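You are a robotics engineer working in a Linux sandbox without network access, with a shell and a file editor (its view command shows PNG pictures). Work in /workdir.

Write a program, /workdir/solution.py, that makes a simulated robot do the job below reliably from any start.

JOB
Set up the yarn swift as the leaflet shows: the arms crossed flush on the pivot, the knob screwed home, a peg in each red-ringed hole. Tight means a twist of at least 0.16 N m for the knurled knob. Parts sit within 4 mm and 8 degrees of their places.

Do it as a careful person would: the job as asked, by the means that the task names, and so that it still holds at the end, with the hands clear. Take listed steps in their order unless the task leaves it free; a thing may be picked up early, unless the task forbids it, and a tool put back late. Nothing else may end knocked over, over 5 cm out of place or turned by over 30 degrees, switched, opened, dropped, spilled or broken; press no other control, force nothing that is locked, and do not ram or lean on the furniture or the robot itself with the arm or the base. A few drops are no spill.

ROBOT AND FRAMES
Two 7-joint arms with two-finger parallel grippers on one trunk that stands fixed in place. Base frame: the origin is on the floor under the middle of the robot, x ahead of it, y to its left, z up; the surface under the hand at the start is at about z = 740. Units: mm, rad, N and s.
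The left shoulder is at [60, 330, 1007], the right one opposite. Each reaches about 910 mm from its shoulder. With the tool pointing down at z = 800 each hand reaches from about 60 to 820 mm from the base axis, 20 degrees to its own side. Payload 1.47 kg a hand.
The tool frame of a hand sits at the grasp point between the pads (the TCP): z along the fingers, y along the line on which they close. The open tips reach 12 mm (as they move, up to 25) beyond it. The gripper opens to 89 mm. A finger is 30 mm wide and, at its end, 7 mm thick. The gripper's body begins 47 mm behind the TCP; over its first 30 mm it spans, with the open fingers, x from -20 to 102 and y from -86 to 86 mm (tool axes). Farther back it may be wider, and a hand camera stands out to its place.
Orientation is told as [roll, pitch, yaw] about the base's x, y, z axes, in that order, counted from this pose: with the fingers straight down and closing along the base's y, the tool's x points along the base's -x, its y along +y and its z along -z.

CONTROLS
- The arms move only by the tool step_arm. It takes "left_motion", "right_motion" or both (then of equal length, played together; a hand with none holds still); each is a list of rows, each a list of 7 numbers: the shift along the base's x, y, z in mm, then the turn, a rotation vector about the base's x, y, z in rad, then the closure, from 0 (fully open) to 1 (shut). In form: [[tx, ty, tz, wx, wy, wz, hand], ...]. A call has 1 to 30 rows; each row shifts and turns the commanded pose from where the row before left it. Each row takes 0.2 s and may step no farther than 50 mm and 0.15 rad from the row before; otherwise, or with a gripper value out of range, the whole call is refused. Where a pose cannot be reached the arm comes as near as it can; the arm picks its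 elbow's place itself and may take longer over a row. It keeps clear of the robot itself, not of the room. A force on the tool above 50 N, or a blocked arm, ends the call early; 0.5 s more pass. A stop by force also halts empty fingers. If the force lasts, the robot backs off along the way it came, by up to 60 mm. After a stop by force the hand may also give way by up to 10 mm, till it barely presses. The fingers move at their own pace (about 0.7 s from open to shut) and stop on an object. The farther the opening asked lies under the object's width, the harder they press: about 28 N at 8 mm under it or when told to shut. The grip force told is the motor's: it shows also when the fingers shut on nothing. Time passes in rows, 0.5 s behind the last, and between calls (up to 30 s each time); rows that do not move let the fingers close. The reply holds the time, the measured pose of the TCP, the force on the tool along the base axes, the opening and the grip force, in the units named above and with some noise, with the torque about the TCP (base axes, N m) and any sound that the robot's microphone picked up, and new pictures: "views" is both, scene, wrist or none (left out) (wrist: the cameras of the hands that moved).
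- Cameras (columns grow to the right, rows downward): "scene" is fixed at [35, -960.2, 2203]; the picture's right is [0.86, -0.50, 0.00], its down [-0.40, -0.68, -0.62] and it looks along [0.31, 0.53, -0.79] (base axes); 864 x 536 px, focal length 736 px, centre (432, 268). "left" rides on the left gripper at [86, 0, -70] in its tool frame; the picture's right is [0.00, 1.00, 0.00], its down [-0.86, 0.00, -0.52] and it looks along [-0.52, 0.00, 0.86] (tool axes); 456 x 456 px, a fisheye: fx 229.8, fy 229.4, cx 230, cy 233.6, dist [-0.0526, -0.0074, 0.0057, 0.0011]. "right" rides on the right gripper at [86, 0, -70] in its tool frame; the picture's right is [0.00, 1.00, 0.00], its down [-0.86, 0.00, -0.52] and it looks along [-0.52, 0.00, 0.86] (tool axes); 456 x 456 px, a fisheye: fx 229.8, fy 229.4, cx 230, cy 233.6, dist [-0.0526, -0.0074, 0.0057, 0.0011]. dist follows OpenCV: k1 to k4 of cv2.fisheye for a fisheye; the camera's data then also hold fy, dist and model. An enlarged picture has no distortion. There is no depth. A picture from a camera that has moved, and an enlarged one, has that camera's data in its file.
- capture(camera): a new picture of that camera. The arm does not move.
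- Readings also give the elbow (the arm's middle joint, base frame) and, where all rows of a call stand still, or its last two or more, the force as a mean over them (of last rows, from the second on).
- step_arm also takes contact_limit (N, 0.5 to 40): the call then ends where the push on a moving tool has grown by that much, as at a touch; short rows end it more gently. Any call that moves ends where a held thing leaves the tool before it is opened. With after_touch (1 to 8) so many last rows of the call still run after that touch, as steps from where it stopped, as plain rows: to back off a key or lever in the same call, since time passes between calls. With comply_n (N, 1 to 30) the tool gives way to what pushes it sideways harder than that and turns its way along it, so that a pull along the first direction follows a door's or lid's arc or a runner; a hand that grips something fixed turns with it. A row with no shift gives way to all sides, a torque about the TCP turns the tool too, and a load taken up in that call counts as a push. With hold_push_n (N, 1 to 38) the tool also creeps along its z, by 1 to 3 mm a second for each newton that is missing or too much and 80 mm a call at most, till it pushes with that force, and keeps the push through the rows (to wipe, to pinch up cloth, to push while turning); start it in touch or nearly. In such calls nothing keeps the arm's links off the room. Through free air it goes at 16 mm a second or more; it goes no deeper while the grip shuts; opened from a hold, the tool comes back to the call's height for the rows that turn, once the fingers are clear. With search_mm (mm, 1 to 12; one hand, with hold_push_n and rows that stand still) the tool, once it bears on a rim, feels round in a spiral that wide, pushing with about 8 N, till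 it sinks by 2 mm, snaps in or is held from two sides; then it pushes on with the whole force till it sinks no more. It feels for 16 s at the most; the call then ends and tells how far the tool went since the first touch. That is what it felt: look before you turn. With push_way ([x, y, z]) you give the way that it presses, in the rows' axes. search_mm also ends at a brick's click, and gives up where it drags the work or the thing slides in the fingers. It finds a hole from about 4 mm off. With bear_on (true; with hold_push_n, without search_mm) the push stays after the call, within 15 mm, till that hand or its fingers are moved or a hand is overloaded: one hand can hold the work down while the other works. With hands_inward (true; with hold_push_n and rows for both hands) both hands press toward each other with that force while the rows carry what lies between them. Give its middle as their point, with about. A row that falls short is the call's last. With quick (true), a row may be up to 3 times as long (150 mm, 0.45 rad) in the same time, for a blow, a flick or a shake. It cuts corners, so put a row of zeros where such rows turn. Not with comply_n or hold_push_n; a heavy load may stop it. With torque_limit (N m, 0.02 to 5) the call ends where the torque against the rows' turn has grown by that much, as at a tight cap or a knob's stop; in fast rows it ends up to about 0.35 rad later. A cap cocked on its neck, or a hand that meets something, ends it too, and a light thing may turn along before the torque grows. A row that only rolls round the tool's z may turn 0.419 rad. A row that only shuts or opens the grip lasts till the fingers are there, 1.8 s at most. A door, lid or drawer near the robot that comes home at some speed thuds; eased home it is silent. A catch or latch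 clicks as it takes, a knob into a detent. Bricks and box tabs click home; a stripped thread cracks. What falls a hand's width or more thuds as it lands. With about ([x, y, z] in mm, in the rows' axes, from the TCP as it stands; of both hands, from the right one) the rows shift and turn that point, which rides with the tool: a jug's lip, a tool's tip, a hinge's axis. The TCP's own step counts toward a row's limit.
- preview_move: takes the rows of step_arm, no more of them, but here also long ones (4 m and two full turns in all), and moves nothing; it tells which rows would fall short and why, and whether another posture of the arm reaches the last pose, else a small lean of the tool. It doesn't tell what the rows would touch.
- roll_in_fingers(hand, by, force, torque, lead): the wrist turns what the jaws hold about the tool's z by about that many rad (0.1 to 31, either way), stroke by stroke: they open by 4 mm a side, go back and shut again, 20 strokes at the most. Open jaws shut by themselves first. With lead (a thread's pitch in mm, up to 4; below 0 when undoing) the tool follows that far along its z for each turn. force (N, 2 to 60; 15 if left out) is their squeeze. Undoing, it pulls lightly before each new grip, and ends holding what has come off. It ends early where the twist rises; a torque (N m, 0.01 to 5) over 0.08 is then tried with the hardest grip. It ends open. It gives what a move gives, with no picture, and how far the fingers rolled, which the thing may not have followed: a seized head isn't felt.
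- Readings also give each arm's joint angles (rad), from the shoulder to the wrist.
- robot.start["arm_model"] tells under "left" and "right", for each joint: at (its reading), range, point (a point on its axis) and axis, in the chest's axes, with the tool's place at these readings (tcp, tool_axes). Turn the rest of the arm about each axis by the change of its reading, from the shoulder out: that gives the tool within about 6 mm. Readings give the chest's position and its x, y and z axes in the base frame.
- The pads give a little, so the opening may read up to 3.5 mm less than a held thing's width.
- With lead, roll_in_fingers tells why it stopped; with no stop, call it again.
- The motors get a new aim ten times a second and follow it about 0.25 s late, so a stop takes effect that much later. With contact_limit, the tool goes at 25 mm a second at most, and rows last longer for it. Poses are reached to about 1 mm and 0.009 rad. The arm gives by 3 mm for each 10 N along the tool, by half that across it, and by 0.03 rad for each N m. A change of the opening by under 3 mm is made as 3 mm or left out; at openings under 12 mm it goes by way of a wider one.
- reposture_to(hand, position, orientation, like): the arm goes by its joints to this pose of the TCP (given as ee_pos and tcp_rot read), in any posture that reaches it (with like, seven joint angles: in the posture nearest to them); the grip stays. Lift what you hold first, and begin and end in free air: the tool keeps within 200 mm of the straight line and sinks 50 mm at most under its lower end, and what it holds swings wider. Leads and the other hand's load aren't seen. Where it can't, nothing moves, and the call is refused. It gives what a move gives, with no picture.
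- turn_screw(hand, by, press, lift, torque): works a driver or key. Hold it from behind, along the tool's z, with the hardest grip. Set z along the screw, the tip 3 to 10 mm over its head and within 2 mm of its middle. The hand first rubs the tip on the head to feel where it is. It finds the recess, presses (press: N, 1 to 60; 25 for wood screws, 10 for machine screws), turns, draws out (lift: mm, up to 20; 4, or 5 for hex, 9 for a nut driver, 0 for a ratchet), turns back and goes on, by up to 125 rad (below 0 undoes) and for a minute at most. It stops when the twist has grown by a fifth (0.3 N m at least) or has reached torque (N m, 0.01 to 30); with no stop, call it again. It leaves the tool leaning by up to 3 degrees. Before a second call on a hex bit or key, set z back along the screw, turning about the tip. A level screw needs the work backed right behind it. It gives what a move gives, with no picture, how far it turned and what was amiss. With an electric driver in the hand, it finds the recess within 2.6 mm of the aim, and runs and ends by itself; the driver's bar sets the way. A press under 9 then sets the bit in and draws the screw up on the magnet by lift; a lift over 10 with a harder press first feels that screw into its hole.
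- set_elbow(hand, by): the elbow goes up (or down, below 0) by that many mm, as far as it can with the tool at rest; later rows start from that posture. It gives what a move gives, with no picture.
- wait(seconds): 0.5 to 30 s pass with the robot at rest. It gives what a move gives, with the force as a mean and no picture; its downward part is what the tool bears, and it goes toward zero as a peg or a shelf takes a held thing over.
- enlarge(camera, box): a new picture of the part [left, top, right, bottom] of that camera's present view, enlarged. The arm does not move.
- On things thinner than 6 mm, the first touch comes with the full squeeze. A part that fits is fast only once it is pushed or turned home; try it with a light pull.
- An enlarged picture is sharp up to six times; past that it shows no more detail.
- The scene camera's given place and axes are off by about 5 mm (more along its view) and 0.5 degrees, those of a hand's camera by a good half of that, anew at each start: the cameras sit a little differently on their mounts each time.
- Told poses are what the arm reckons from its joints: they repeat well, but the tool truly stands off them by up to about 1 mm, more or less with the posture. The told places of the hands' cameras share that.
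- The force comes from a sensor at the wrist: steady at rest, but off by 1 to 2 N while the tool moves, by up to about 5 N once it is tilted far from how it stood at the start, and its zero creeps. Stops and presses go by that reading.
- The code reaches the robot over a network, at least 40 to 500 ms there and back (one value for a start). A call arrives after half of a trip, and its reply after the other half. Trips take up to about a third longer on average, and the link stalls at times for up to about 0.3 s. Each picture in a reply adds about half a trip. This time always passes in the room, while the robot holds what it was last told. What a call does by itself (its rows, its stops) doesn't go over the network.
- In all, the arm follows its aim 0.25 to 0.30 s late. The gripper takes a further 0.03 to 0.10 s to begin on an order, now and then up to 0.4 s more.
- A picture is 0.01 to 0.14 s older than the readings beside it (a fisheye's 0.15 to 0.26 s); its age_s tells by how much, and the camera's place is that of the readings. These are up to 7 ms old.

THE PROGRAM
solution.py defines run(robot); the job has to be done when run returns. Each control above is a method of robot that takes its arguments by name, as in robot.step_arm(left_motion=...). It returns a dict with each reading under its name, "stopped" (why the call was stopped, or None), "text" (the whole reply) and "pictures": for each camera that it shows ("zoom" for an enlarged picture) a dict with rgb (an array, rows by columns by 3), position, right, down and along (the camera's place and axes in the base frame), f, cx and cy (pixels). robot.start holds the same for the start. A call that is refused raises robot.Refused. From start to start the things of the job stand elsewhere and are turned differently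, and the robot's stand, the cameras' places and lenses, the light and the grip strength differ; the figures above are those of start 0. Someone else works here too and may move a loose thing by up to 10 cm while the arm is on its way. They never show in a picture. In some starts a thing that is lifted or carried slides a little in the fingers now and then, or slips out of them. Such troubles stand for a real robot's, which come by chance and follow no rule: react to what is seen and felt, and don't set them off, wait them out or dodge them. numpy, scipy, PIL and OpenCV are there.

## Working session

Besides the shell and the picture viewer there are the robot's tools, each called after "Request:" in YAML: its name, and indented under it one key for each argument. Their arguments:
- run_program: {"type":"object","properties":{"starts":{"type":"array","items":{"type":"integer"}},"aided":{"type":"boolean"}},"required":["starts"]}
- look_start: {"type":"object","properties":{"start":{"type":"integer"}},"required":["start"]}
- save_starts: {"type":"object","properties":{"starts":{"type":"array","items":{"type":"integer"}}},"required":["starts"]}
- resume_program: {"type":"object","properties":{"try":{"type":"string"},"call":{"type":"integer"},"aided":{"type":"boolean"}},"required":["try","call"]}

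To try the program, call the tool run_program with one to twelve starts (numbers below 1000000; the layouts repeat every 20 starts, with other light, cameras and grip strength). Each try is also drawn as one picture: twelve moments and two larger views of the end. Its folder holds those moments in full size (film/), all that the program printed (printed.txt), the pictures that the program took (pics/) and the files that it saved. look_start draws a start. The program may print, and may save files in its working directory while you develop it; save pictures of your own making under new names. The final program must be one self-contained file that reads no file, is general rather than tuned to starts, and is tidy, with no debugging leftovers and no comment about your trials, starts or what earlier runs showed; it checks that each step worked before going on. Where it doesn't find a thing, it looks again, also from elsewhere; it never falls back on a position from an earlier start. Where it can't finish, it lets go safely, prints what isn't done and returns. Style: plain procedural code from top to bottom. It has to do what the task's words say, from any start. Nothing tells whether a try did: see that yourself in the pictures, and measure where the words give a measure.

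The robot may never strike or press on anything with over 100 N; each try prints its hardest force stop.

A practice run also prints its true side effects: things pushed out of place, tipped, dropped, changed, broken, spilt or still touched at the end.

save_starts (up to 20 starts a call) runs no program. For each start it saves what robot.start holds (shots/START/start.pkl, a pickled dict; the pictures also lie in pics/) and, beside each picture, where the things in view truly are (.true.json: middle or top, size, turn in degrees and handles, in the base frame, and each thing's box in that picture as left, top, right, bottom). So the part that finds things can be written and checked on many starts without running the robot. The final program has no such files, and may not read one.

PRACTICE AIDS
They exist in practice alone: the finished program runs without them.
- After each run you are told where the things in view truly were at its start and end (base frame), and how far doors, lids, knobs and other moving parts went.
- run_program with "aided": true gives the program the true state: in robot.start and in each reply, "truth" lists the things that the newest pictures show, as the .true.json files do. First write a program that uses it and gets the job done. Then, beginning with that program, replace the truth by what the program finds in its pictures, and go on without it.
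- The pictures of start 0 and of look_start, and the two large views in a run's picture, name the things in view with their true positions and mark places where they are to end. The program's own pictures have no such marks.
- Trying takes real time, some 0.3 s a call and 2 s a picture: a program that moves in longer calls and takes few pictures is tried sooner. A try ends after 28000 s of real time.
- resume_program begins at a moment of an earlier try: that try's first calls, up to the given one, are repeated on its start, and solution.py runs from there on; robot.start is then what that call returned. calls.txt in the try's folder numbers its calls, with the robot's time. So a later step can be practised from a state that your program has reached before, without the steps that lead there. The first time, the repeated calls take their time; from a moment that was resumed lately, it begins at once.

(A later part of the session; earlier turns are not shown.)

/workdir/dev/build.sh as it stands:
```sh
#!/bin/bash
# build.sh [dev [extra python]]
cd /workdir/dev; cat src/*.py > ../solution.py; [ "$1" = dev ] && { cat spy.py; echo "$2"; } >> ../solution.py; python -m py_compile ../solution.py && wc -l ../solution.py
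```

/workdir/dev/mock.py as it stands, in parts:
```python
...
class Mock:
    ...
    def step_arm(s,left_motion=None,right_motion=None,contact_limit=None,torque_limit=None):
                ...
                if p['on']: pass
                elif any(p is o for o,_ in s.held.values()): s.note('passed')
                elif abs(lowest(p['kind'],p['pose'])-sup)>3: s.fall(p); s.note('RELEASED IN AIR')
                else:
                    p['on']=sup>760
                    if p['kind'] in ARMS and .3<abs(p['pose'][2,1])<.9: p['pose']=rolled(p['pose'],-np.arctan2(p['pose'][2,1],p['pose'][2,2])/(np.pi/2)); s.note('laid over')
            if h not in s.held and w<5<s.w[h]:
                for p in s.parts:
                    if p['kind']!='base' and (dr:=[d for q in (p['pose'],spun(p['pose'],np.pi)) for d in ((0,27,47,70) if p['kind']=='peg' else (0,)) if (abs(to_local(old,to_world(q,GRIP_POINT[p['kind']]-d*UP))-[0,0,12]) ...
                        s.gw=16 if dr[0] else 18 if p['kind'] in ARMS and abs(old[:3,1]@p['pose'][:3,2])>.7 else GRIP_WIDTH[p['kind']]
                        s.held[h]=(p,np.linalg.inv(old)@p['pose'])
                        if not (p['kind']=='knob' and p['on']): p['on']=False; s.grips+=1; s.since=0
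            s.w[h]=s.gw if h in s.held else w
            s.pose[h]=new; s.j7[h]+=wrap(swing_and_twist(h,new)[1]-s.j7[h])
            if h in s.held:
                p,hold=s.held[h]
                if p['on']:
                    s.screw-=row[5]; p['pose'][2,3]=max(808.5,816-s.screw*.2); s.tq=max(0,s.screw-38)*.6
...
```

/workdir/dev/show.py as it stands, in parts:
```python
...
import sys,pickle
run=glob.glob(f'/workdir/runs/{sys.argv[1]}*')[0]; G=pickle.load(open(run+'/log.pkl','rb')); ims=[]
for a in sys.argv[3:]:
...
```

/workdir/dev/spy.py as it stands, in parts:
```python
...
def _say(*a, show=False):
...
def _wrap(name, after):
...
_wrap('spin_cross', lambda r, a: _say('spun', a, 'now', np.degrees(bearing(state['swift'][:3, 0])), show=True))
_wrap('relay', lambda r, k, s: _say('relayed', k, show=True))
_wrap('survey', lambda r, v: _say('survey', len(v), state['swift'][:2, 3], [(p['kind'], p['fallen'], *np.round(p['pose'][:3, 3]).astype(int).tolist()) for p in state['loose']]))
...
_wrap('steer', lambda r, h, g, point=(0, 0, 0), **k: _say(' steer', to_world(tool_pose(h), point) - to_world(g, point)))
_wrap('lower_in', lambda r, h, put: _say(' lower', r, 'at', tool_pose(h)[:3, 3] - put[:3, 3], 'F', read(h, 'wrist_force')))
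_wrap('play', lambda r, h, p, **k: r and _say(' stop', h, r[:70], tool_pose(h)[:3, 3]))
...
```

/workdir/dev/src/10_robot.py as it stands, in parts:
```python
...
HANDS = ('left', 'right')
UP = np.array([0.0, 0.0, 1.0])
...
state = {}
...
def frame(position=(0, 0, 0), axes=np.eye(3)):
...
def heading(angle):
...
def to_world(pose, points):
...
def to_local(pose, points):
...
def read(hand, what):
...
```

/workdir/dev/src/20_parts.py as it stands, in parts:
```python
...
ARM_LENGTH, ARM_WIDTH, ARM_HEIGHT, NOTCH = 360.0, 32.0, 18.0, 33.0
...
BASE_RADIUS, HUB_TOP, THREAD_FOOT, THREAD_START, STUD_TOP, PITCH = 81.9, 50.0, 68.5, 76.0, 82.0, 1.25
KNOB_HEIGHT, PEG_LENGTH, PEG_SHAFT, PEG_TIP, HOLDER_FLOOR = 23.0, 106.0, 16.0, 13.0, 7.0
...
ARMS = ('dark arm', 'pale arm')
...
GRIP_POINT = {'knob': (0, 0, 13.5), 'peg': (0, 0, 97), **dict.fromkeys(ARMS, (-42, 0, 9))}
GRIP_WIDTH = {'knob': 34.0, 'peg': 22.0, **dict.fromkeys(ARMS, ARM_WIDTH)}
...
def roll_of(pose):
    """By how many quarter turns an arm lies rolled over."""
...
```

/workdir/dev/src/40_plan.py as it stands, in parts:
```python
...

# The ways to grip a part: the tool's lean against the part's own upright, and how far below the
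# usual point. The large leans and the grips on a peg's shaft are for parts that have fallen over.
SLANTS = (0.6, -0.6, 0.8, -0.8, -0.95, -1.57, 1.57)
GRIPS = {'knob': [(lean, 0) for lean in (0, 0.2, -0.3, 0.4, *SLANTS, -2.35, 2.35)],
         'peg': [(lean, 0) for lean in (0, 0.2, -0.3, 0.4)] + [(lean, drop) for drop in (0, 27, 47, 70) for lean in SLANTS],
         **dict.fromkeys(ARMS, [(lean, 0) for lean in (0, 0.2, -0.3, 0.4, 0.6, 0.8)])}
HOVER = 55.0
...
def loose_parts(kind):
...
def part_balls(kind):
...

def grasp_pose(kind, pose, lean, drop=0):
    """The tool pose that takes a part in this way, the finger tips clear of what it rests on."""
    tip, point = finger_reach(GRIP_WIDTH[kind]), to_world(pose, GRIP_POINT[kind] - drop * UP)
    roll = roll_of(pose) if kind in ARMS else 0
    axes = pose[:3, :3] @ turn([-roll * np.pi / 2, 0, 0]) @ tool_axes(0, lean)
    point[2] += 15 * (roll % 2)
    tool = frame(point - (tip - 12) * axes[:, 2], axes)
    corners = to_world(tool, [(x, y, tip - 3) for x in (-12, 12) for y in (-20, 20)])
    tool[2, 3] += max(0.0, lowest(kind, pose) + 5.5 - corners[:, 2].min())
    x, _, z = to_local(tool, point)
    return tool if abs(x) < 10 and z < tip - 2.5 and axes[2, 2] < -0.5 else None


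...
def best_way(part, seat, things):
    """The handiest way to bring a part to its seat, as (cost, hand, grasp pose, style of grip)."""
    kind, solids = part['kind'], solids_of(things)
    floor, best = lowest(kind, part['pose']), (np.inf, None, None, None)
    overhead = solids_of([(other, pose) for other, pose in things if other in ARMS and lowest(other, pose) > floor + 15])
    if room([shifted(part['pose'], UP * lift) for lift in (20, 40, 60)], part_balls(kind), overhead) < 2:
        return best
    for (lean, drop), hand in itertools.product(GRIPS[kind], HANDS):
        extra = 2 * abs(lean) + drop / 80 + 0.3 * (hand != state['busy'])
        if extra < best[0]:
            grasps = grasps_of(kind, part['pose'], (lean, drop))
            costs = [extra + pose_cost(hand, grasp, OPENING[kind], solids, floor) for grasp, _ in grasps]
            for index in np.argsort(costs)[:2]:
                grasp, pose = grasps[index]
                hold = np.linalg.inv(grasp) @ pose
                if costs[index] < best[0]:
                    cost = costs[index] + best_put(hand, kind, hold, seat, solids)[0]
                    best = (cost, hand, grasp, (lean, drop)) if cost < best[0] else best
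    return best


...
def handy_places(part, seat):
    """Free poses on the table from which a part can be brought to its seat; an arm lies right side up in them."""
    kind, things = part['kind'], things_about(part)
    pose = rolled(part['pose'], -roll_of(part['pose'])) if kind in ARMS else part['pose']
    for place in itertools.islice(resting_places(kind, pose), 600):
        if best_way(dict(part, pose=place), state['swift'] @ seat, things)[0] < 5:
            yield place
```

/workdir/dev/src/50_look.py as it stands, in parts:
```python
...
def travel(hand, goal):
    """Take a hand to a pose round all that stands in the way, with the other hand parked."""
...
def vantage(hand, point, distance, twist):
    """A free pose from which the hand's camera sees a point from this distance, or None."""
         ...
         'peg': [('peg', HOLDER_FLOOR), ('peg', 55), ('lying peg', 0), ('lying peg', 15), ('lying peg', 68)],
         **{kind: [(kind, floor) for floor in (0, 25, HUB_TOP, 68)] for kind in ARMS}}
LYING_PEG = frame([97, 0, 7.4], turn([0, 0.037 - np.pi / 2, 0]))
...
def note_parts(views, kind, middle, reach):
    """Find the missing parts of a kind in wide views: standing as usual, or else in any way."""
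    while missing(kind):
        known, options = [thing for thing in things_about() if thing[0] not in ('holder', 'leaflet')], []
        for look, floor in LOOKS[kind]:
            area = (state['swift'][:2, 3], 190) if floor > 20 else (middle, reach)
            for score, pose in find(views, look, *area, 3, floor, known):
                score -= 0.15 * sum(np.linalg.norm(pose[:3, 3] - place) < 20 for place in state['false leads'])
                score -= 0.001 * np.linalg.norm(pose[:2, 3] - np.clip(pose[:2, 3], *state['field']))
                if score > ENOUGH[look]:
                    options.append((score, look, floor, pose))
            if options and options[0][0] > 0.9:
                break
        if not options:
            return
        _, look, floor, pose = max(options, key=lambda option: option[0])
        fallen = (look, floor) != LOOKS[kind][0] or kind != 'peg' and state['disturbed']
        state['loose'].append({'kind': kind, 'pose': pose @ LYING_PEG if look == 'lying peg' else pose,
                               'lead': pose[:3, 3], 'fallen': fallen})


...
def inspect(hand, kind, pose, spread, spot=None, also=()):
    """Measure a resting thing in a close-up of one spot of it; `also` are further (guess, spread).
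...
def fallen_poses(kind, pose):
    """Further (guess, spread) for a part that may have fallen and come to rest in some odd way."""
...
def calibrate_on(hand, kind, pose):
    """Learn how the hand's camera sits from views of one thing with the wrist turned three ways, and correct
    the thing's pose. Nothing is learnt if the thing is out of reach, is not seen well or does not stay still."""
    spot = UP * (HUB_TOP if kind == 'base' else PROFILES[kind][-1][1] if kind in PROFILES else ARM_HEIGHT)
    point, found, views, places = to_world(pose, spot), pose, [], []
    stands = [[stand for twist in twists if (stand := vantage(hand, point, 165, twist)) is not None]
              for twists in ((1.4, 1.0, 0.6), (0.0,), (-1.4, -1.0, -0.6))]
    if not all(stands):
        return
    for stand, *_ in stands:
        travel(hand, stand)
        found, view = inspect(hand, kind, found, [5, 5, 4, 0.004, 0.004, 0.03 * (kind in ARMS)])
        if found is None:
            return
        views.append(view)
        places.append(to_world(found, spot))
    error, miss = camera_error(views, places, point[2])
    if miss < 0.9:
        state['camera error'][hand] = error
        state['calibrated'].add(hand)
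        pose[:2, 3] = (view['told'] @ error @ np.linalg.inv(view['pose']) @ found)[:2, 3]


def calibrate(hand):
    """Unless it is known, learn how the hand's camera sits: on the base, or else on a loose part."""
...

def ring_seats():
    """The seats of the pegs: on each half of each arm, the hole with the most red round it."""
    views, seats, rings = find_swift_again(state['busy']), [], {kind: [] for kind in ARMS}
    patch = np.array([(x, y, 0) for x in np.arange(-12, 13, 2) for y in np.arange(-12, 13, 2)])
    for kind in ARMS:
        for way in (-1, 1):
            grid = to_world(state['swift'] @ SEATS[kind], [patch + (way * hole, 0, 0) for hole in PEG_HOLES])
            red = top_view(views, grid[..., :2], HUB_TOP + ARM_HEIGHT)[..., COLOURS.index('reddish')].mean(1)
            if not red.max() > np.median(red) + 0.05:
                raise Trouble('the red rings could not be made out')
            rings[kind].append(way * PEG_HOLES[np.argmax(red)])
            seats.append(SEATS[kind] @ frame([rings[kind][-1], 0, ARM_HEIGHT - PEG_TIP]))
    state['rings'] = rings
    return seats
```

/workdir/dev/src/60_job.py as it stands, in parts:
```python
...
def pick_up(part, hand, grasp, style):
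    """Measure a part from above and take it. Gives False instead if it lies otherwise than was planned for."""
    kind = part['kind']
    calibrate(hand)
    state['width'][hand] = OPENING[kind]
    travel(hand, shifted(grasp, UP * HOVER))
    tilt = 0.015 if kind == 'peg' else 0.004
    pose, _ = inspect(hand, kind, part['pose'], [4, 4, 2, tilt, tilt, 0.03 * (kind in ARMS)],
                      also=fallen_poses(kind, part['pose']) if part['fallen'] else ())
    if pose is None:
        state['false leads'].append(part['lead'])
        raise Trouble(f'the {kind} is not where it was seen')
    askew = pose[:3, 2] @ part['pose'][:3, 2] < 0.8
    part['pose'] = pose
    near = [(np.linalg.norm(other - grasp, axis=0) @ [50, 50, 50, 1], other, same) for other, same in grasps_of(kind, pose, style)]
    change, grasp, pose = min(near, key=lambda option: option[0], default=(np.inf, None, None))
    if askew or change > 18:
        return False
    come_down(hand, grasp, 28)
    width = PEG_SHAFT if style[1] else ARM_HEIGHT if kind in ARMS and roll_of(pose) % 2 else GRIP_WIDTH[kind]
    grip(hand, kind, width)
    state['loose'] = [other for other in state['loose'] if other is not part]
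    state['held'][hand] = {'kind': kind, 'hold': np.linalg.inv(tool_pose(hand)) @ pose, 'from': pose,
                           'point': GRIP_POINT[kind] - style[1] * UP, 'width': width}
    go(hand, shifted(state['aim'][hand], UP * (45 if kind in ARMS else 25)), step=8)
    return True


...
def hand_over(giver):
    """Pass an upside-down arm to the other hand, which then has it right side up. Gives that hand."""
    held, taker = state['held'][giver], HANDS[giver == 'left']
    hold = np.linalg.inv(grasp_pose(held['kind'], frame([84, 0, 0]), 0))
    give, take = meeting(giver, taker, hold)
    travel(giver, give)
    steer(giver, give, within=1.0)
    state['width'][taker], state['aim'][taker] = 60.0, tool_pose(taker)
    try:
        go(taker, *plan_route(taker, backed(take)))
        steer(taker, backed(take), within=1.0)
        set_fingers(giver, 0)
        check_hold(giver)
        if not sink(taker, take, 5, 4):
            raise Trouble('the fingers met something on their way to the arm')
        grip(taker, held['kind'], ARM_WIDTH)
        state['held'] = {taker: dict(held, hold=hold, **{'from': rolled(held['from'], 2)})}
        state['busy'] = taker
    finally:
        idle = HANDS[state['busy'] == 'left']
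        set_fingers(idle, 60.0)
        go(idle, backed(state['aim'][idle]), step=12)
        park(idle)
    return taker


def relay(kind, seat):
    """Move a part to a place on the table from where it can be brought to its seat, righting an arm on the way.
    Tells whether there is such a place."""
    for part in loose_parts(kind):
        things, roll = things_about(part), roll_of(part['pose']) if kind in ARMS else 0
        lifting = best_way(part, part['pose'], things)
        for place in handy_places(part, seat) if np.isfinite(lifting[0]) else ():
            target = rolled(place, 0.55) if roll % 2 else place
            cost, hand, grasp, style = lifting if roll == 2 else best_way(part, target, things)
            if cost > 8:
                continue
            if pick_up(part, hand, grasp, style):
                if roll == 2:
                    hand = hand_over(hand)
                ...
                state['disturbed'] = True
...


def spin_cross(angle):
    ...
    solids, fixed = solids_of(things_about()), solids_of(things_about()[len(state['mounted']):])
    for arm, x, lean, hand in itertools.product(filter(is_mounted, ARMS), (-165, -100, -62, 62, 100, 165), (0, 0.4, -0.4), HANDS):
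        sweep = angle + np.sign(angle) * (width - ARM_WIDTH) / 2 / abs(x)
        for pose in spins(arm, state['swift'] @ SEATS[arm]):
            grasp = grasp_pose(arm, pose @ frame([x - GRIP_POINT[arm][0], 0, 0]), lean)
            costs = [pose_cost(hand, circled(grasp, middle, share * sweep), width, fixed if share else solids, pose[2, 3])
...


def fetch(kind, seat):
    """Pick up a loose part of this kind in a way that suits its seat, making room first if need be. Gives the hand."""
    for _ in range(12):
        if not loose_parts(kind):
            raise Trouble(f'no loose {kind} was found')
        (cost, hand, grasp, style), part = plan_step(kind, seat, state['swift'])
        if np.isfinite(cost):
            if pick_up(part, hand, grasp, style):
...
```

Request:
resume_program:
  try: "019_start25"
  call: 48

```text
start 25: the program ran to its end; ended at 484 s after 185 calls; force stops 0; side effects: none; picture: runs/022_start25/film.png
truly, at the start (base frame, mm): swift base middle [638.0, 85.0, 781.0], turned 37.0 degrees; dark swift arm middle [530.0, 289.0, 749.0], turned -5.0 degrees; pale swift arm middle [589.0, 392.0, 749.0], turned 0.0 degrees; yarn peg middle [465.0, -207.0, 800.0], turned -83.0 degrees; yarn peg middle [517.0, -201.0, 800.0], turned -83.0 degrees; yarn peg middle [568.0, -194.0, 800.0], turned -83.0 degrees; yarn peg middle [620.0, -188.0, 800.0], turned -83.0 degrees; knurled knob middle [376.0, -98.0, 751.0], turned -51.0 degrees; peg holder middle [543.0, -198.0, 750.0], turned -83.0 degrees; knob nut middle [408.0, 488.0, 752.0], turned -90.0 degrees
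truly, at the end (base frame, mm): swift base middle [638.0, 85.0, 781.0], turned 37.0 degrees; dark swift arm middle [587.0, 135.0, 762.0], turned 64.0 degrees; pale swift arm middle [589.0, 392.0, 749.0], turned 0.0 degrees; yarn peg middle [465.0, -207.0, 800.0], turned -83.0 degrees; yarn peg middle [517.0, -201.0, 800.0], turned -83.0 degrees; yarn peg middle [568.0, -194.0, 800.0], turned -83.0 degrees; yarn peg middle [620.0, -188.0, 800.0], turned -83.0 degrees; knurled knob middle [376.0, -98.0, 751.0], turned -51.0 degrees; knob nut middle [408.0, 550.0, 752.0], turned -90.0 degrees; basket handle middle [413.0, 710.0, 757.0], turned -90.0 degrees; knob nut middle [408.0, 488.0, 752.0], turned -90.0 degrees; felt carrot middle [413.0, 869.0, 798.0], turned -90.0 degrees; felt carrot middle [413.0, 925.0, 798.0], turned -90.0 degrees
202s relayed dark arm
Trouble: no hand can bring the dark arm to its place.
250s relayed dark arm
Trouble: no hand can bring the dark arm to its place.
305s relayed dark arm
Trouble: no hand can bring the dark arm to its place.
359s relayed dark arm
Trouble: no hand can bring the dark arm to its place.
414s relayed dark arm
Trouble: no hand can bring the dark arm to its place.
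469s relayed dark arm
Trouble: no hand can bring the dark arm to its place.
Giving up: still in trouble after 6 attempts.
Not done: 1 dark arm not in place, 1 pale arm not in place, 4 peg not in place, 1 knob not in place, the knob not tightened.
```

```bash
cd /workdir/dev; cat > lg.sh <<'E'
#!/bin/bash
# lg.sh RUN [from [to]] : log without finds/steers, only the best fit of each moment
python - "$@" <<'P'
import sys,glob,re
L=open(glob.glob(f'/workdir/runs/{sys.argv[1]}*')[0]+'/log.txt').read().split('\n'); a=int((sys.argv+[0])[2]); b=int((sys.argv+[9999,9999])[3]) if len(sys.argv)>3 else 9999
best=None
for l in L:
    m=re.match(r'(\d+)s +(\w+)',l)
    if not m or not a<=int(m[1])<=b: continue
    if m[2]=='fit':
        s=float(re.search(r'([\d.]+) d \[',l)[1])
        if best and best[0]!=m[1]: print(best[2]); best=None
        if not best or s>best[1]: best=(m[1],s,l)
        continue
    if best: print(best[2]); best=None
    if m[2] not in('find','steer','twist'): print(re.sub(r'stopped in row \d+ \(\w+ hand\): ','',l)[:175])
P
E
chmod +x lg.sh; ./lg.sh 022 150 260; grep -n 'find dark' ../runs/022_start25/log.txt | head -8
```

```text
158s survey 10 [641.0, 85.0] [('dark arm', True, 587, 136, 740), ('pale arm', True, 587, 391, 740), ('peg', False, 518, -200, 747), ('peg', False, 569, -191, 747), ('peg', Fal
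171s  fit 0 base  0.82 d [-2.11, 1.93, 3.51] [0.13, 0.06, 0.0] at [638.83, 87.05, 743.51]
176s  fit 1 base  0.77 d [2.14, -1.11, -0.8] [-0.08, -0.16, 0.0] at [641.11, 85.87, 742.71]
179s  fit 3 base  0.75 d [-1.21, -2.76, -0.45] [-0.13, 0.12, 0.0] at [639.81, 82.99, 742.25]
179s calibrate right base True [-1.41, 0.81, 3.44]
193s  fit 5 base  0.79 d [-1.38, -3.36, -8.36] [-0.13, -0.04, 0.0] at [636.56, 81.86, 731.64]
198s  fit 7 base  0.76 d [-1.54, 5.95, 0.16] [0.07, 0.13, 0.0] at [634.91, 87.85, 731.74]
202s  fit 9 base  0.8 d [5.75, 2.95, -0.39] [0.17, -0.16, -0.0] at [640.81, 90.95, 731.34]
202s calibrate left base True [0.18, 0.27, -9.71]
202s cross 45.0
202s relayed dark arm
202s TROUBLE in mount no hand can bring the dark arm to its place [649.2, 129.8, 880.4]
250s survey 12 [650.0, 85.0] [('dark arm', True, 587, 136, 740), ('pale arm', True, 593, 388, 740), ('peg', False, 464, -206, 747), ('peg', False, 518, -200, 747), ('peg', Fal
250s cross 45.0
250s relayed dark arm
250s TROUBLE in mount no hand can bring the dark arm to its place [389.8, -104.7, 1059.6]
2:158s  find dark arm 0 views to 10 [(0.95, 587, 136), (0.57, 632, 235)]
31:250s  find dark arm 0 views to 22 [(0.95, 587, 136), (0.62, 638, 238)]
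47:305s  find dark arm 0 views to 34 [(0.97, 587, 136), (0.62, 638, 238)]
63:359s  find dark arm 0 views to 46 [(0.97, 587, 136), (0.61, 638, 238)]
79:414s  find dark arm 0 views to 58 [(0.97, 590, 139), (0.62, 638, 238)]
95:469s  find dark arm 0 views to 70 [(0.97, 590, 136), (0.62, 638, 238)]
```

```bash
cd /workdir/dev && python - <<'E'
def sub(s,a,b,n=1):
    assert s.count(a)>=1,a
    return s.replace(a,b)
s=open('src/40_plan.py').read()
s=sub(s,"""# The ways to grip a part: the tool's lean against the part's own upright, and how far below the
# usual point. The large leans and the grips on a peg's shaft are for parts that have fallen over.
""","""# The ways to grip a part: the tool's lean against the part's own upright, and how far along
# the part from the usual point. Most of them are for parts that have fallen.
""")
s=sub(s,"[(lean, 0) for lean in (0, 0.2, -0.3, 0.4, 0.6, 0.8)])}","[(lean, drop) for drop in (0, 50) for lean in (0, 0.2, -0.3, 0.4, 0.6, 0.8)])}")
s=sub(s,"def grasp_pose(",'''def grip_point(kind, drop):
    return GRIP_POINT[kind] - drop * (heading(0) if kind in ARMS else UP)


def grasp_pose(''')
s=sub(s,"to_world(pose, GRIP_POINT[kind] - drop * UP)","to_world(pose, grip_point(kind, drop))")
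s=sub(s,"extra = 2 * abs(lean) + drop / 80 +","extra = 2 * abs(lean) + drop / 80 + 1.5 * (drop > 0) +")
s=sub(s,"if best_way(dict(part, pose=place), state['swift'] @ seat, things)[0] < 5:","if best_way(dict(part, pose=place), state['swift'] @ seat, things)[0] < 4.5:")
open('src/40_plan.py','w').write(s)
s=open('src/50_look.py').read()
s=sub(s,"def ring_seats",'''def examine(part):
    """Measure from close by how a part lies that may have fallen; forget it if it isn't there."""
    kind, middle = part['kind'], to_world(part['pose'], part_balls(part['kind'])[:, :3].mean(0))
    hands = sorted(HANDS, key=lambda hand: hand != state['busy'])
    stands = [(hand, stand) for hand in hands for twist in (0, 0.9, -0.9)
              if (stand := vantage(hand, middle, 170, twist)) is not None]
    for hand, stand in stands[:3]:
        calibrate(hand)
        travel(hand, stand)
        pose, _ = inspect(hand, kind, part['pose'], [4, 4, 3, 0.02, 0.02, 0.03], also=fallen_poses(kind, part['pose']))
        if pose is not None:
            return part.update(pose=pose, fallen=False)
    state['false leads'].append(part['lead'])
    state['loose'] = [other for other in state['loose'] if other is not part]


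def ring_seats''')
s=sub(s,"for floor in (0, 25, HUB_TOP, 68)]","for floor in (0, 13, 28, HUB_TOP, 68)]")
s=sub(s,"if floor > 20 else","if floor > 30 else")
open('src/50_look.py','w').write(s)
s=open('src/60_job.py').read()
s=sub(s,"""0.03 * (kind in ARMS)],
                      also=fallen_poses(kind, part['pose']) if part['fallen'] else ())
    if pose is None:
        state['false leads'].append(part['lead'])
""","""0.03 * (kind in ARMS)])
    if pose is None:
        state['false leads'].append(part['lead'])
""")
s=sub(s,"    askew = pose[:3, 2] @ part['pose'][:3, 2] < 0.8\n","")
s=sub(s,"if askew or change > 18","if change > 18")
s=sub(s,"width = PEG_SHAFT if style[1] else ARM_HEIGHT if kind in ARMS and roll_of(pose) % 2 else GRIP_WIDTH[kind]","width = ARM_HEIGHT if kind in ARMS and roll_of(pose) % 2 else PEG_SHAFT if kind == 'peg' and style[1] else GRIP_WIDTH[kind]")
s=sub(s,"GRIP_POINT[kind] - style[1] * UP","grip_point(kind, style[1])")
s=sub(s,"""    for _ in range(12):
        if not loose_parts(kind):""","""    for _ in range(12):
        for part in loose_parts(kind):
            if part['fallen']:
                examine(part)
        if not loose_parts(kind):""")
s=sub(s,"""    for arm, x, lean, hand in itertools.product""","""    for arm, x, lean, hand in itertools.product""")
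s=sub(s,"grasp = grasp_pose(arm, pose @ frame([x - GRIP_POINT[arm][0], 0, 0]), lean)","grasp = grasp_pose(arm, pose, lean, GRIP_POINT[arm][0] - x)")
s=sub(s,"grasp_pose(held['kind'], frame([84, 0, 0]), 0))","grasp_pose(held['kind'], np.eye(4), 0, -84))")
s=sub(s,"            if cost > 8:\n","            if cost > 10:\n")
open('src/60_job.py','w').write(s)
s=open('mock.py').read()
s=sub(s,"for d in ((0,27,47,70) if p['kind']=='peg' else (0,)) if (abs(to_local(old,to_world(q,GRIP_POINT[p['kind']]-d*UP))","for d in ((0,27,47,70) if p['kind']=='peg' else (0,50)) if (abs(to_local(old,to_world(q,grip_point(p['kind'],d)))")
s=sub(s,"s.gw=16 if dr[0] else","s.gw=16 if dr[0] and p['kind']=='peg' else")
open('mock.py','w').write(s)
s=open('spy.py').read()
s=sub(s,"_wrap('relay', lambda r, k, s: _say('relayed', k, show=True))","_wrap('relay', lambda r, k, s: _say('relayed', k, r, show=r))\n_wrap('examine', lambda r, p: _say('examined', p['kind'], not p['fallen'], p['pose'][:3, 3], 'up', p['pose'][2, :3]))")
open('spy.py','w').write(s)
E
export OMP_NUM_THREADS=1; (python mock.py drop 0 10 -a) > /tmp/a.txt 2>&1 & (python mock.py drop 10 20) > /tmp/b.txt 2>&1; wait; cat /tmp/a.txt /tmp/b.txt | sed 's/Trouble: the [a-z ]* slipped out of the fingers.//' | cut -c1-200;  ./build.sh dev "_STOP='dark arm'"
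```

```text
.1 FAIL 280s/9s ['fell dark arm [630. 158.] up 0']  Trouble: no hand can bring the dark arm to its place. Giving up: still in trouble after 6 attempts. Not done: 1 dark arm not in place, 1 pale arm no
...............17 OK 595s/7s ['fell peg [ 554. -328.] up 0', 'spin', 'HIT dark arm with peg in free_hand/put_down/travel', 'HIT peg with peg in free_hand/put_down/travel', 'HIT knob with hand in free_
..
1757 ../solution.py
```

Request:
resume_program:
  try: "019_start25"
  call: 48

```text
start 25: the program ran to its end; ended at 289 s after 66 calls; force stops 0; side effects: swift lower is still touched; picture: runs/023_start25/film.png
truly, at the start (base frame, mm): swift base middle [638.0, 85.0, 781.0], turned 37.0 degrees; dark swift arm middle [530.0, 289.0, 749.0], turned -5.0 degrees; pale swift arm middle [589.0, 392.0, 749.0], turned 0.0 degrees; yarn peg middle [465.0, -207.0, 800.0], turned -83.0 degrees; yarn peg middle [517.0, -201.0, 800.0], turned -83.0 degrees; yarn peg middle [568.0, -194.0, 800.0], turned -83.0 degrees; yarn peg middle [620.0, -188.0, 800.0], turned -83.0 degrees; knurled knob middle [376.0, -98.0, 751.0], turned -51.0 degrees; peg holder middle [543.0, -198.0, 750.0], turned -83.0 degrees; knob nut middle [408.0, 488.0, 752.0], turned -90.0 degrees
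truly, at the end (base frame, mm): swift base middle [638.0, 85.0, 781.0], turned 37.0 degrees; dark swift arm middle [527.0, 172.0, 749.0], turned 40.0 degrees; pale swift arm middle [589.0, 392.0, 749.0], turned 0.0 degrees; yarn peg middle [465.0, -207.0, 800.0], turned -83.0 degrees; yarn peg middle [517.0, -201.0, 800.0], turned -83.0 degrees; yarn peg middle [568.0, -194.0, 800.0], turned -83.0 degrees; yarn peg middle [620.0, -188.0, 800.0], turned -83.0 degrees; knurled knob middle [376.0, -98.0, 751.0], turned -51.0 degrees; knob nut middle [408.0, 488.0, 752.0], turned -90.0 degrees; basket hoop middle [568.0, 530.0, 747.0], turned 0.0 degrees; leaflet middle [883.0, 80.0, 873.0], turned -90.0 degrees; knob nut middle [408.0, 550.0, 752.0], turned -90.0 degrees; peg holder middle [543.0, -198.0, 750.0], turned -83.0 degrees
272s handed over right
289s le "solution.py", line 1293, in put_down
    if lower_in(hand, put, slack) or lower_in(hand, put, slack):
       ~~~~~~~~^^^^^^^^^^^^^^^^^^
  File "solution.py", line 1699, in g
    after(r, *a, **k); return r
    ~~~~~^^^^^^^^^^^^
TypeError: <lambda>() takes 3 positional arguments but 4 were given
```

```bash
cd /workdir/dev; sed -i "s/_wrap('lower_in', lambda r, h, put:/_wrap('lower_in', lambda r, h, put, *a:/" spy.py; ./lg.sh 023 200 | head -30; python -c "
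import cv2,glob
f=sorted(glob.glob('/workdir/runs/023_start25/film/*')); print(len(f),f[-4:])"
```

```text
202s  fit 3 base  0.81 d [-1.72, -3.07, -8.51] [-0.11, -0.02, 0.0] at [636.53, 81.95, 731.49]
207s  fit 4 base  0.84 d [-1.61, 5.83, 0.2] [0.07, 0.11, 0.0] at [634.83, 87.84, 731.69]
211s  fit 5 base  0.87 d [5.31, 2.32, -0.13] [0.07, -0.12, 0.0] at [640.24, 90.22, 731.54]
211s calibrate left base True [0.14, 0.59, -9.5]
211s cross 45.0
218s  fit 9 dark arm  0.96 d [13.15, 5.26, 0.35] [-4.51, -11.87, 1.32] at [567.15, 164.82, 760.21]
218s examined dark arm True [567.14, 164.82, 760.19] up [-0.01, 0.07, -1.0]
232s  fit 43 dark arm  0.85 d [-0.9, -2.16, 2.69] [0.11, 0.09, -0.07] at [565.19, 165.69, 757.35]
239s  grip right 32.0 [-0.2, -0.1, 2.0] [0.39, 0.84, 0.55, 1.52, -0.58, 0.96, 0.45]
241s pick True dark arm right lean (0, 50) w 32.0 F 27.5 twist -0.13
241s meeting [328.09, 191.73, 954.59] [462.0, 227.05, 955.0]
259s  grip left 32.0 [0.6, 0.1, 0.2] [-0.78, 0.34, 0.43, 2.27, 1.18, 1.65, -1.01]
272s handed over right
289s  stop left the force on the tool changed by as muc [560.1, 198.5, 769.3]
289s le "solution.py", line 1293, in put_down
289s Traceback (most recent call last):
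12 ['/workdir/runs/023_start25/film/08_232s.png', '/workdir/runs/023_start25/film/09_246s.png', '/workdir/runs/023_start25/film/10_275s.png', '/workdir/runs/023_start25/film/11_289s.png']
```

View /workdir/runs/023_start25/film.png

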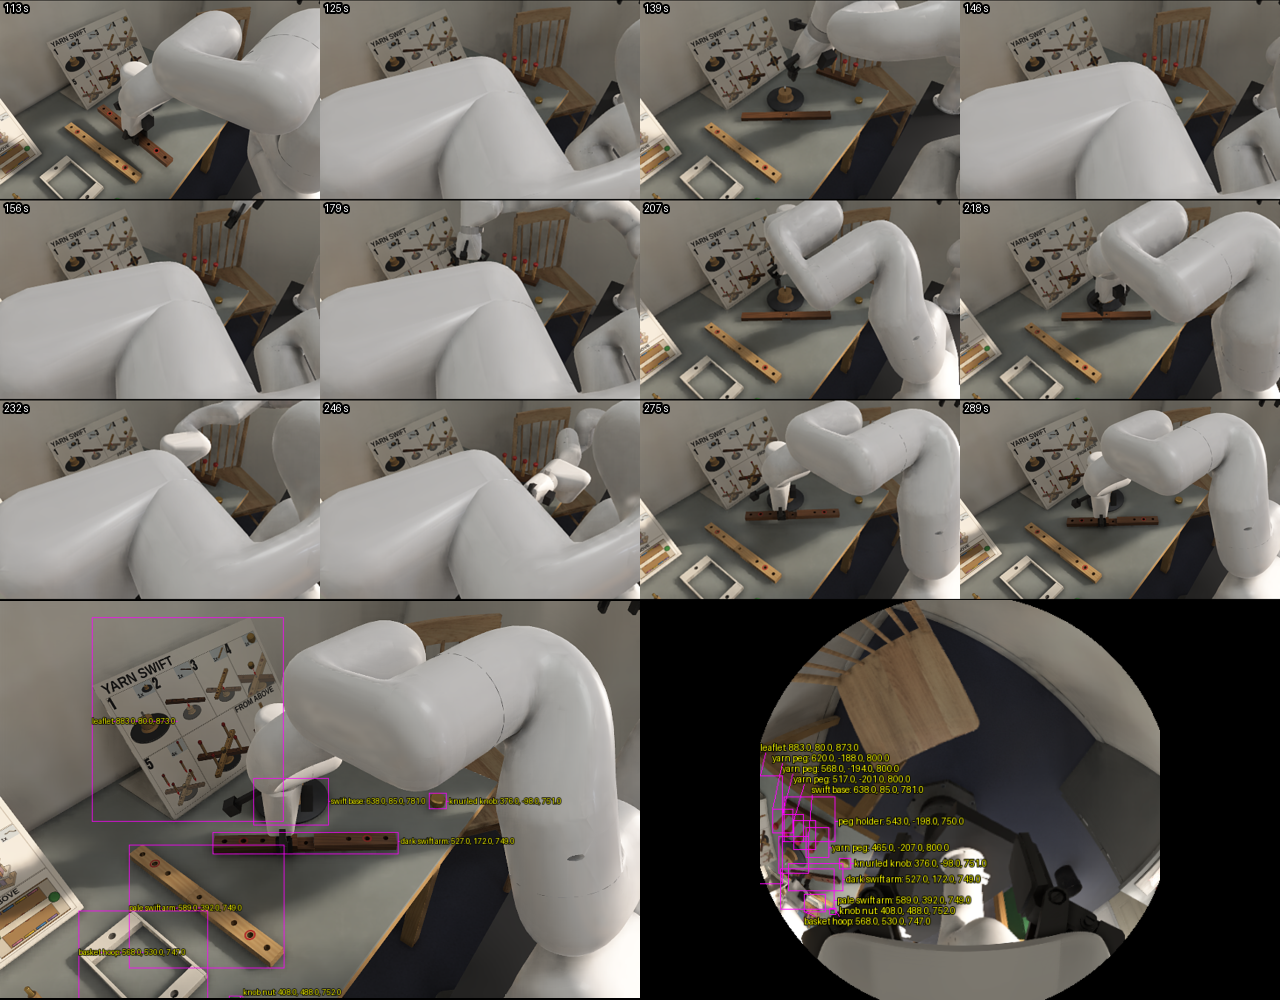

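```bash
cd /workdir && wc -l dev/src/*.py && cat dev/build.sh && cat dev/spy.py
```

```text
  284 dev/src/10_robot.py
  131 dev/src/20_parts.py
   81 dev/src/30_fit.py
  127 dev/src/35_find.py
  304 dev/src/40_plan.py
  288 dev/src/50_look.py
  464 dev/src/60_job.py
 1679 total
#!/bin/bash
# build.sh [dev [extra python]]
cd /workdir/dev; cat src/*.py > ../solution.py; [ "$1" = dev ] && { cat spy.py; echo "$2"; } >> ../solution.py; python -m py_compile ../solution.py && wc -l ../solution.py


# ---- development only
import pickle, traceback
_LOG = {'fits': [], 'finds': [], 'lines': []}
def _say(*a, show=False):
    line = f"{state['reading'].get('clock', 0):.0f}s " + ' '.join(str(np.round(x, 2).tolist()) if isinstance(x, (np.ndarray, float, np.floating)) else str(x) for x in a)
    _LOG['lines'].append(line)
    if show: print(line)
def _slim(v):
    v = {k: x for k, x in v.items() if k != 'colours'}; v['rgb'] = v['rgb'].astype(np.uint8); v['held'] = v['held'] and dict(v['held']); return v
def _wrap(name, after):
    f = globals()[name]
    def g(*a, **k):
        try:
            r = f(*a, **k)
        except Trouble as t:
            if not getattr(t, 'said', 0): _say('TROUBLE in', name, t, state['busy'] and tool_pose(state['busy'])[:3, 3]); t.said = 1
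            raise
        after(r, *a, **k); return r
    globals()[name] = g
def _fit(r, view, kind, guess, spread, pivot=(0, 0, 0), others=()):
    _LOG['fits'].append(dict(view=_slim(view), kind=kind, guess=guess, spread=spread, pivot=pivot, others=others, pose=r[0], share=r[1], rings=dict(state['rings']), truth=_TR[-1]))
    _say(' fit', len(_LOG['fits']) - 1, kind, 'held' if view['held'] and view['held']['kind'] == kind else '', r[1], 'd', to_local(guess, to_world(r[0], pivot)) - pivot, np.degrees(turn_vector(guess[:3, :3].T @ r[0][:3, :3])), 'at', r[0][:3, 3])
_wrap('fit', _fit)
_wrap('capture', lambda r, h: _LOG['finds'].append(dict(_slim(r), truth=_TR[-1], clock=state['reading'].get('clock'))))
_wrap('find', lambda r, v, k, *a, **kw: _say(' find', k, int(r[0][1][2, 3] - TABLE), 'views to', len(_LOG['finds']), [(round(s, 2), int(p[0, 3]), int(p[1, 3])) for s, p in r[:2]]))
_wrap('calibrate_on', lambda r, h, k, p: _say('calibrate', h, k, h in state['calibrated'], state['camera error'][h][:3, 3]))
_wrap('roomiest_cross', lambda r: _say('cross', np.degrees(bearing(r[:3, 0]))))
_wrap('spin_cross', lambda r, a: _say('spun', a, 'now', np.degrees(bearing(state['swift'][:3, 0])), show=True))
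_wrap('relay', lambda r, k, s: _say('relayed', k, r, show=r))
_wrap('examine', lambda r, p: _say('examined', p['kind'], not p['fallen'], p['pose'][:3, 3], 'up', p['pose'][2, :3]))
_wrap('survey', lambda r, v: _say('survey', len(v), state['swift'][:2, 3], [(p['kind'], p['fallen'], *np.round(p['pose'][:3, 3]).astype(int).tolist()) for p in state['loose']]))
_wrap('knob_twist', lambda r, h, m: _say(' twist', r))
_wrap('pick_up', lambda r, p, h, g, l: _say('pick', r, p['kind'], h, 'lean', l, 'w', read(h, 'width'), 'F', read(h, 'gripper_force'), 'twist', wrist_twist(h)))
_wrap('steer', lambda r, h, g, point=(0, 0, 0), **k: _say(' steer', to_world(tool_pose(h), point) - to_world(g, point)))
_wrap('lower_in', lambda r, h, put, *a: _say(' lower', r, 'at', tool_pose(h)[:3, 3] - put[:3, 3], 'F', read(h, 'wrist_force')))
_wrap('play', lambda r, h, p, **k: r and _say(' stop', h, r[:70], tool_pose(h)[:3, 3]))
_wrap('sits_right', lambda r, h, k, s, **kw: _say('sits', k, r))
for _n in ('go', 'travel', 'sight_seat', 'set_in', 'mount', 'screw_home', 'recover', 'ring_seats', 'get_ready'): _wrap(_n, lambda r, *a, **k: None)
_TR = [None]
_run = run
_DONE, _STOP, _BEFORE = [], None, None
class _Proxy:
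    def __init__(s, r): s._r = r; s.start = r.start
    def __getattr__(s, n): return getattr(s._r, n)
class _Enough(Exception): pass
_connect, _mount, _screw, _ready = connect, mount, screw_home, get_ready
def connect(robot):
    _connect(robot); state['mounted'] += [(k, SEATS[k]) for k in _DONE if k in SEATS]; state['disturbed'] = robot.start['clock'] > 1
def get_ready():
    _ready()
    if _BEFORE: _BEFORE()
def mount(kind, seat):
    if kind not in _DONE: _mount(kind, seat)
    if kind == _STOP: raise _Enough()
def screw_home():
    if 'tight' not in _DONE: _screw()
_wrap('hand_over', lambda r, g: _say('handed over', g, show=True))
_wrap('meeting', lambda r, *a: _say('meeting', r[0][:3, 3], r[1][:3, 3]))
_wrap('grip', lambda r, h, k, w: k != 'knob' and _say(' grip', h, read(h, 'width'), read(h, 'wrist_force'), read(h, 'joint angles')))
def run(robot):
    robot = _Proxy(robot)
    if 'left' not in robot.start['pictures'] or 'right' not in robot.start['pictures']:
        robot.start = dict(robot.start, pictures={h: robot.capture(camera=h)['pictures'][h] for h in HANDS}, arm_model={h: {'point': [0, [60, y, 0]]} for h, y in zip(HANDS, (330, -330))})
        robot.start.setdefault('chest position', [0, 0, 1007]); robot.start.setdefault('chest axes', np.eye(3))
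    for n in ('capture', 'enlarge'):
        def w(f=getattr(robot, n), **k):
            r = f(**k); _TR.append(r.get('truth')); return r
        setattr(robot, n, w)
    try:
        _run(robot)
    except _Enough:
        pass
    except Exception:
        _say(traceback.format_exc()[-300:], show=True); _say(traceback.format_exc()[-1500:])
    pickle.dump(_LOG, open('log.pkl', 'wb')); open('log.txt', 'w').write('\n'.join(_LOG['lines']) + '\n')
```

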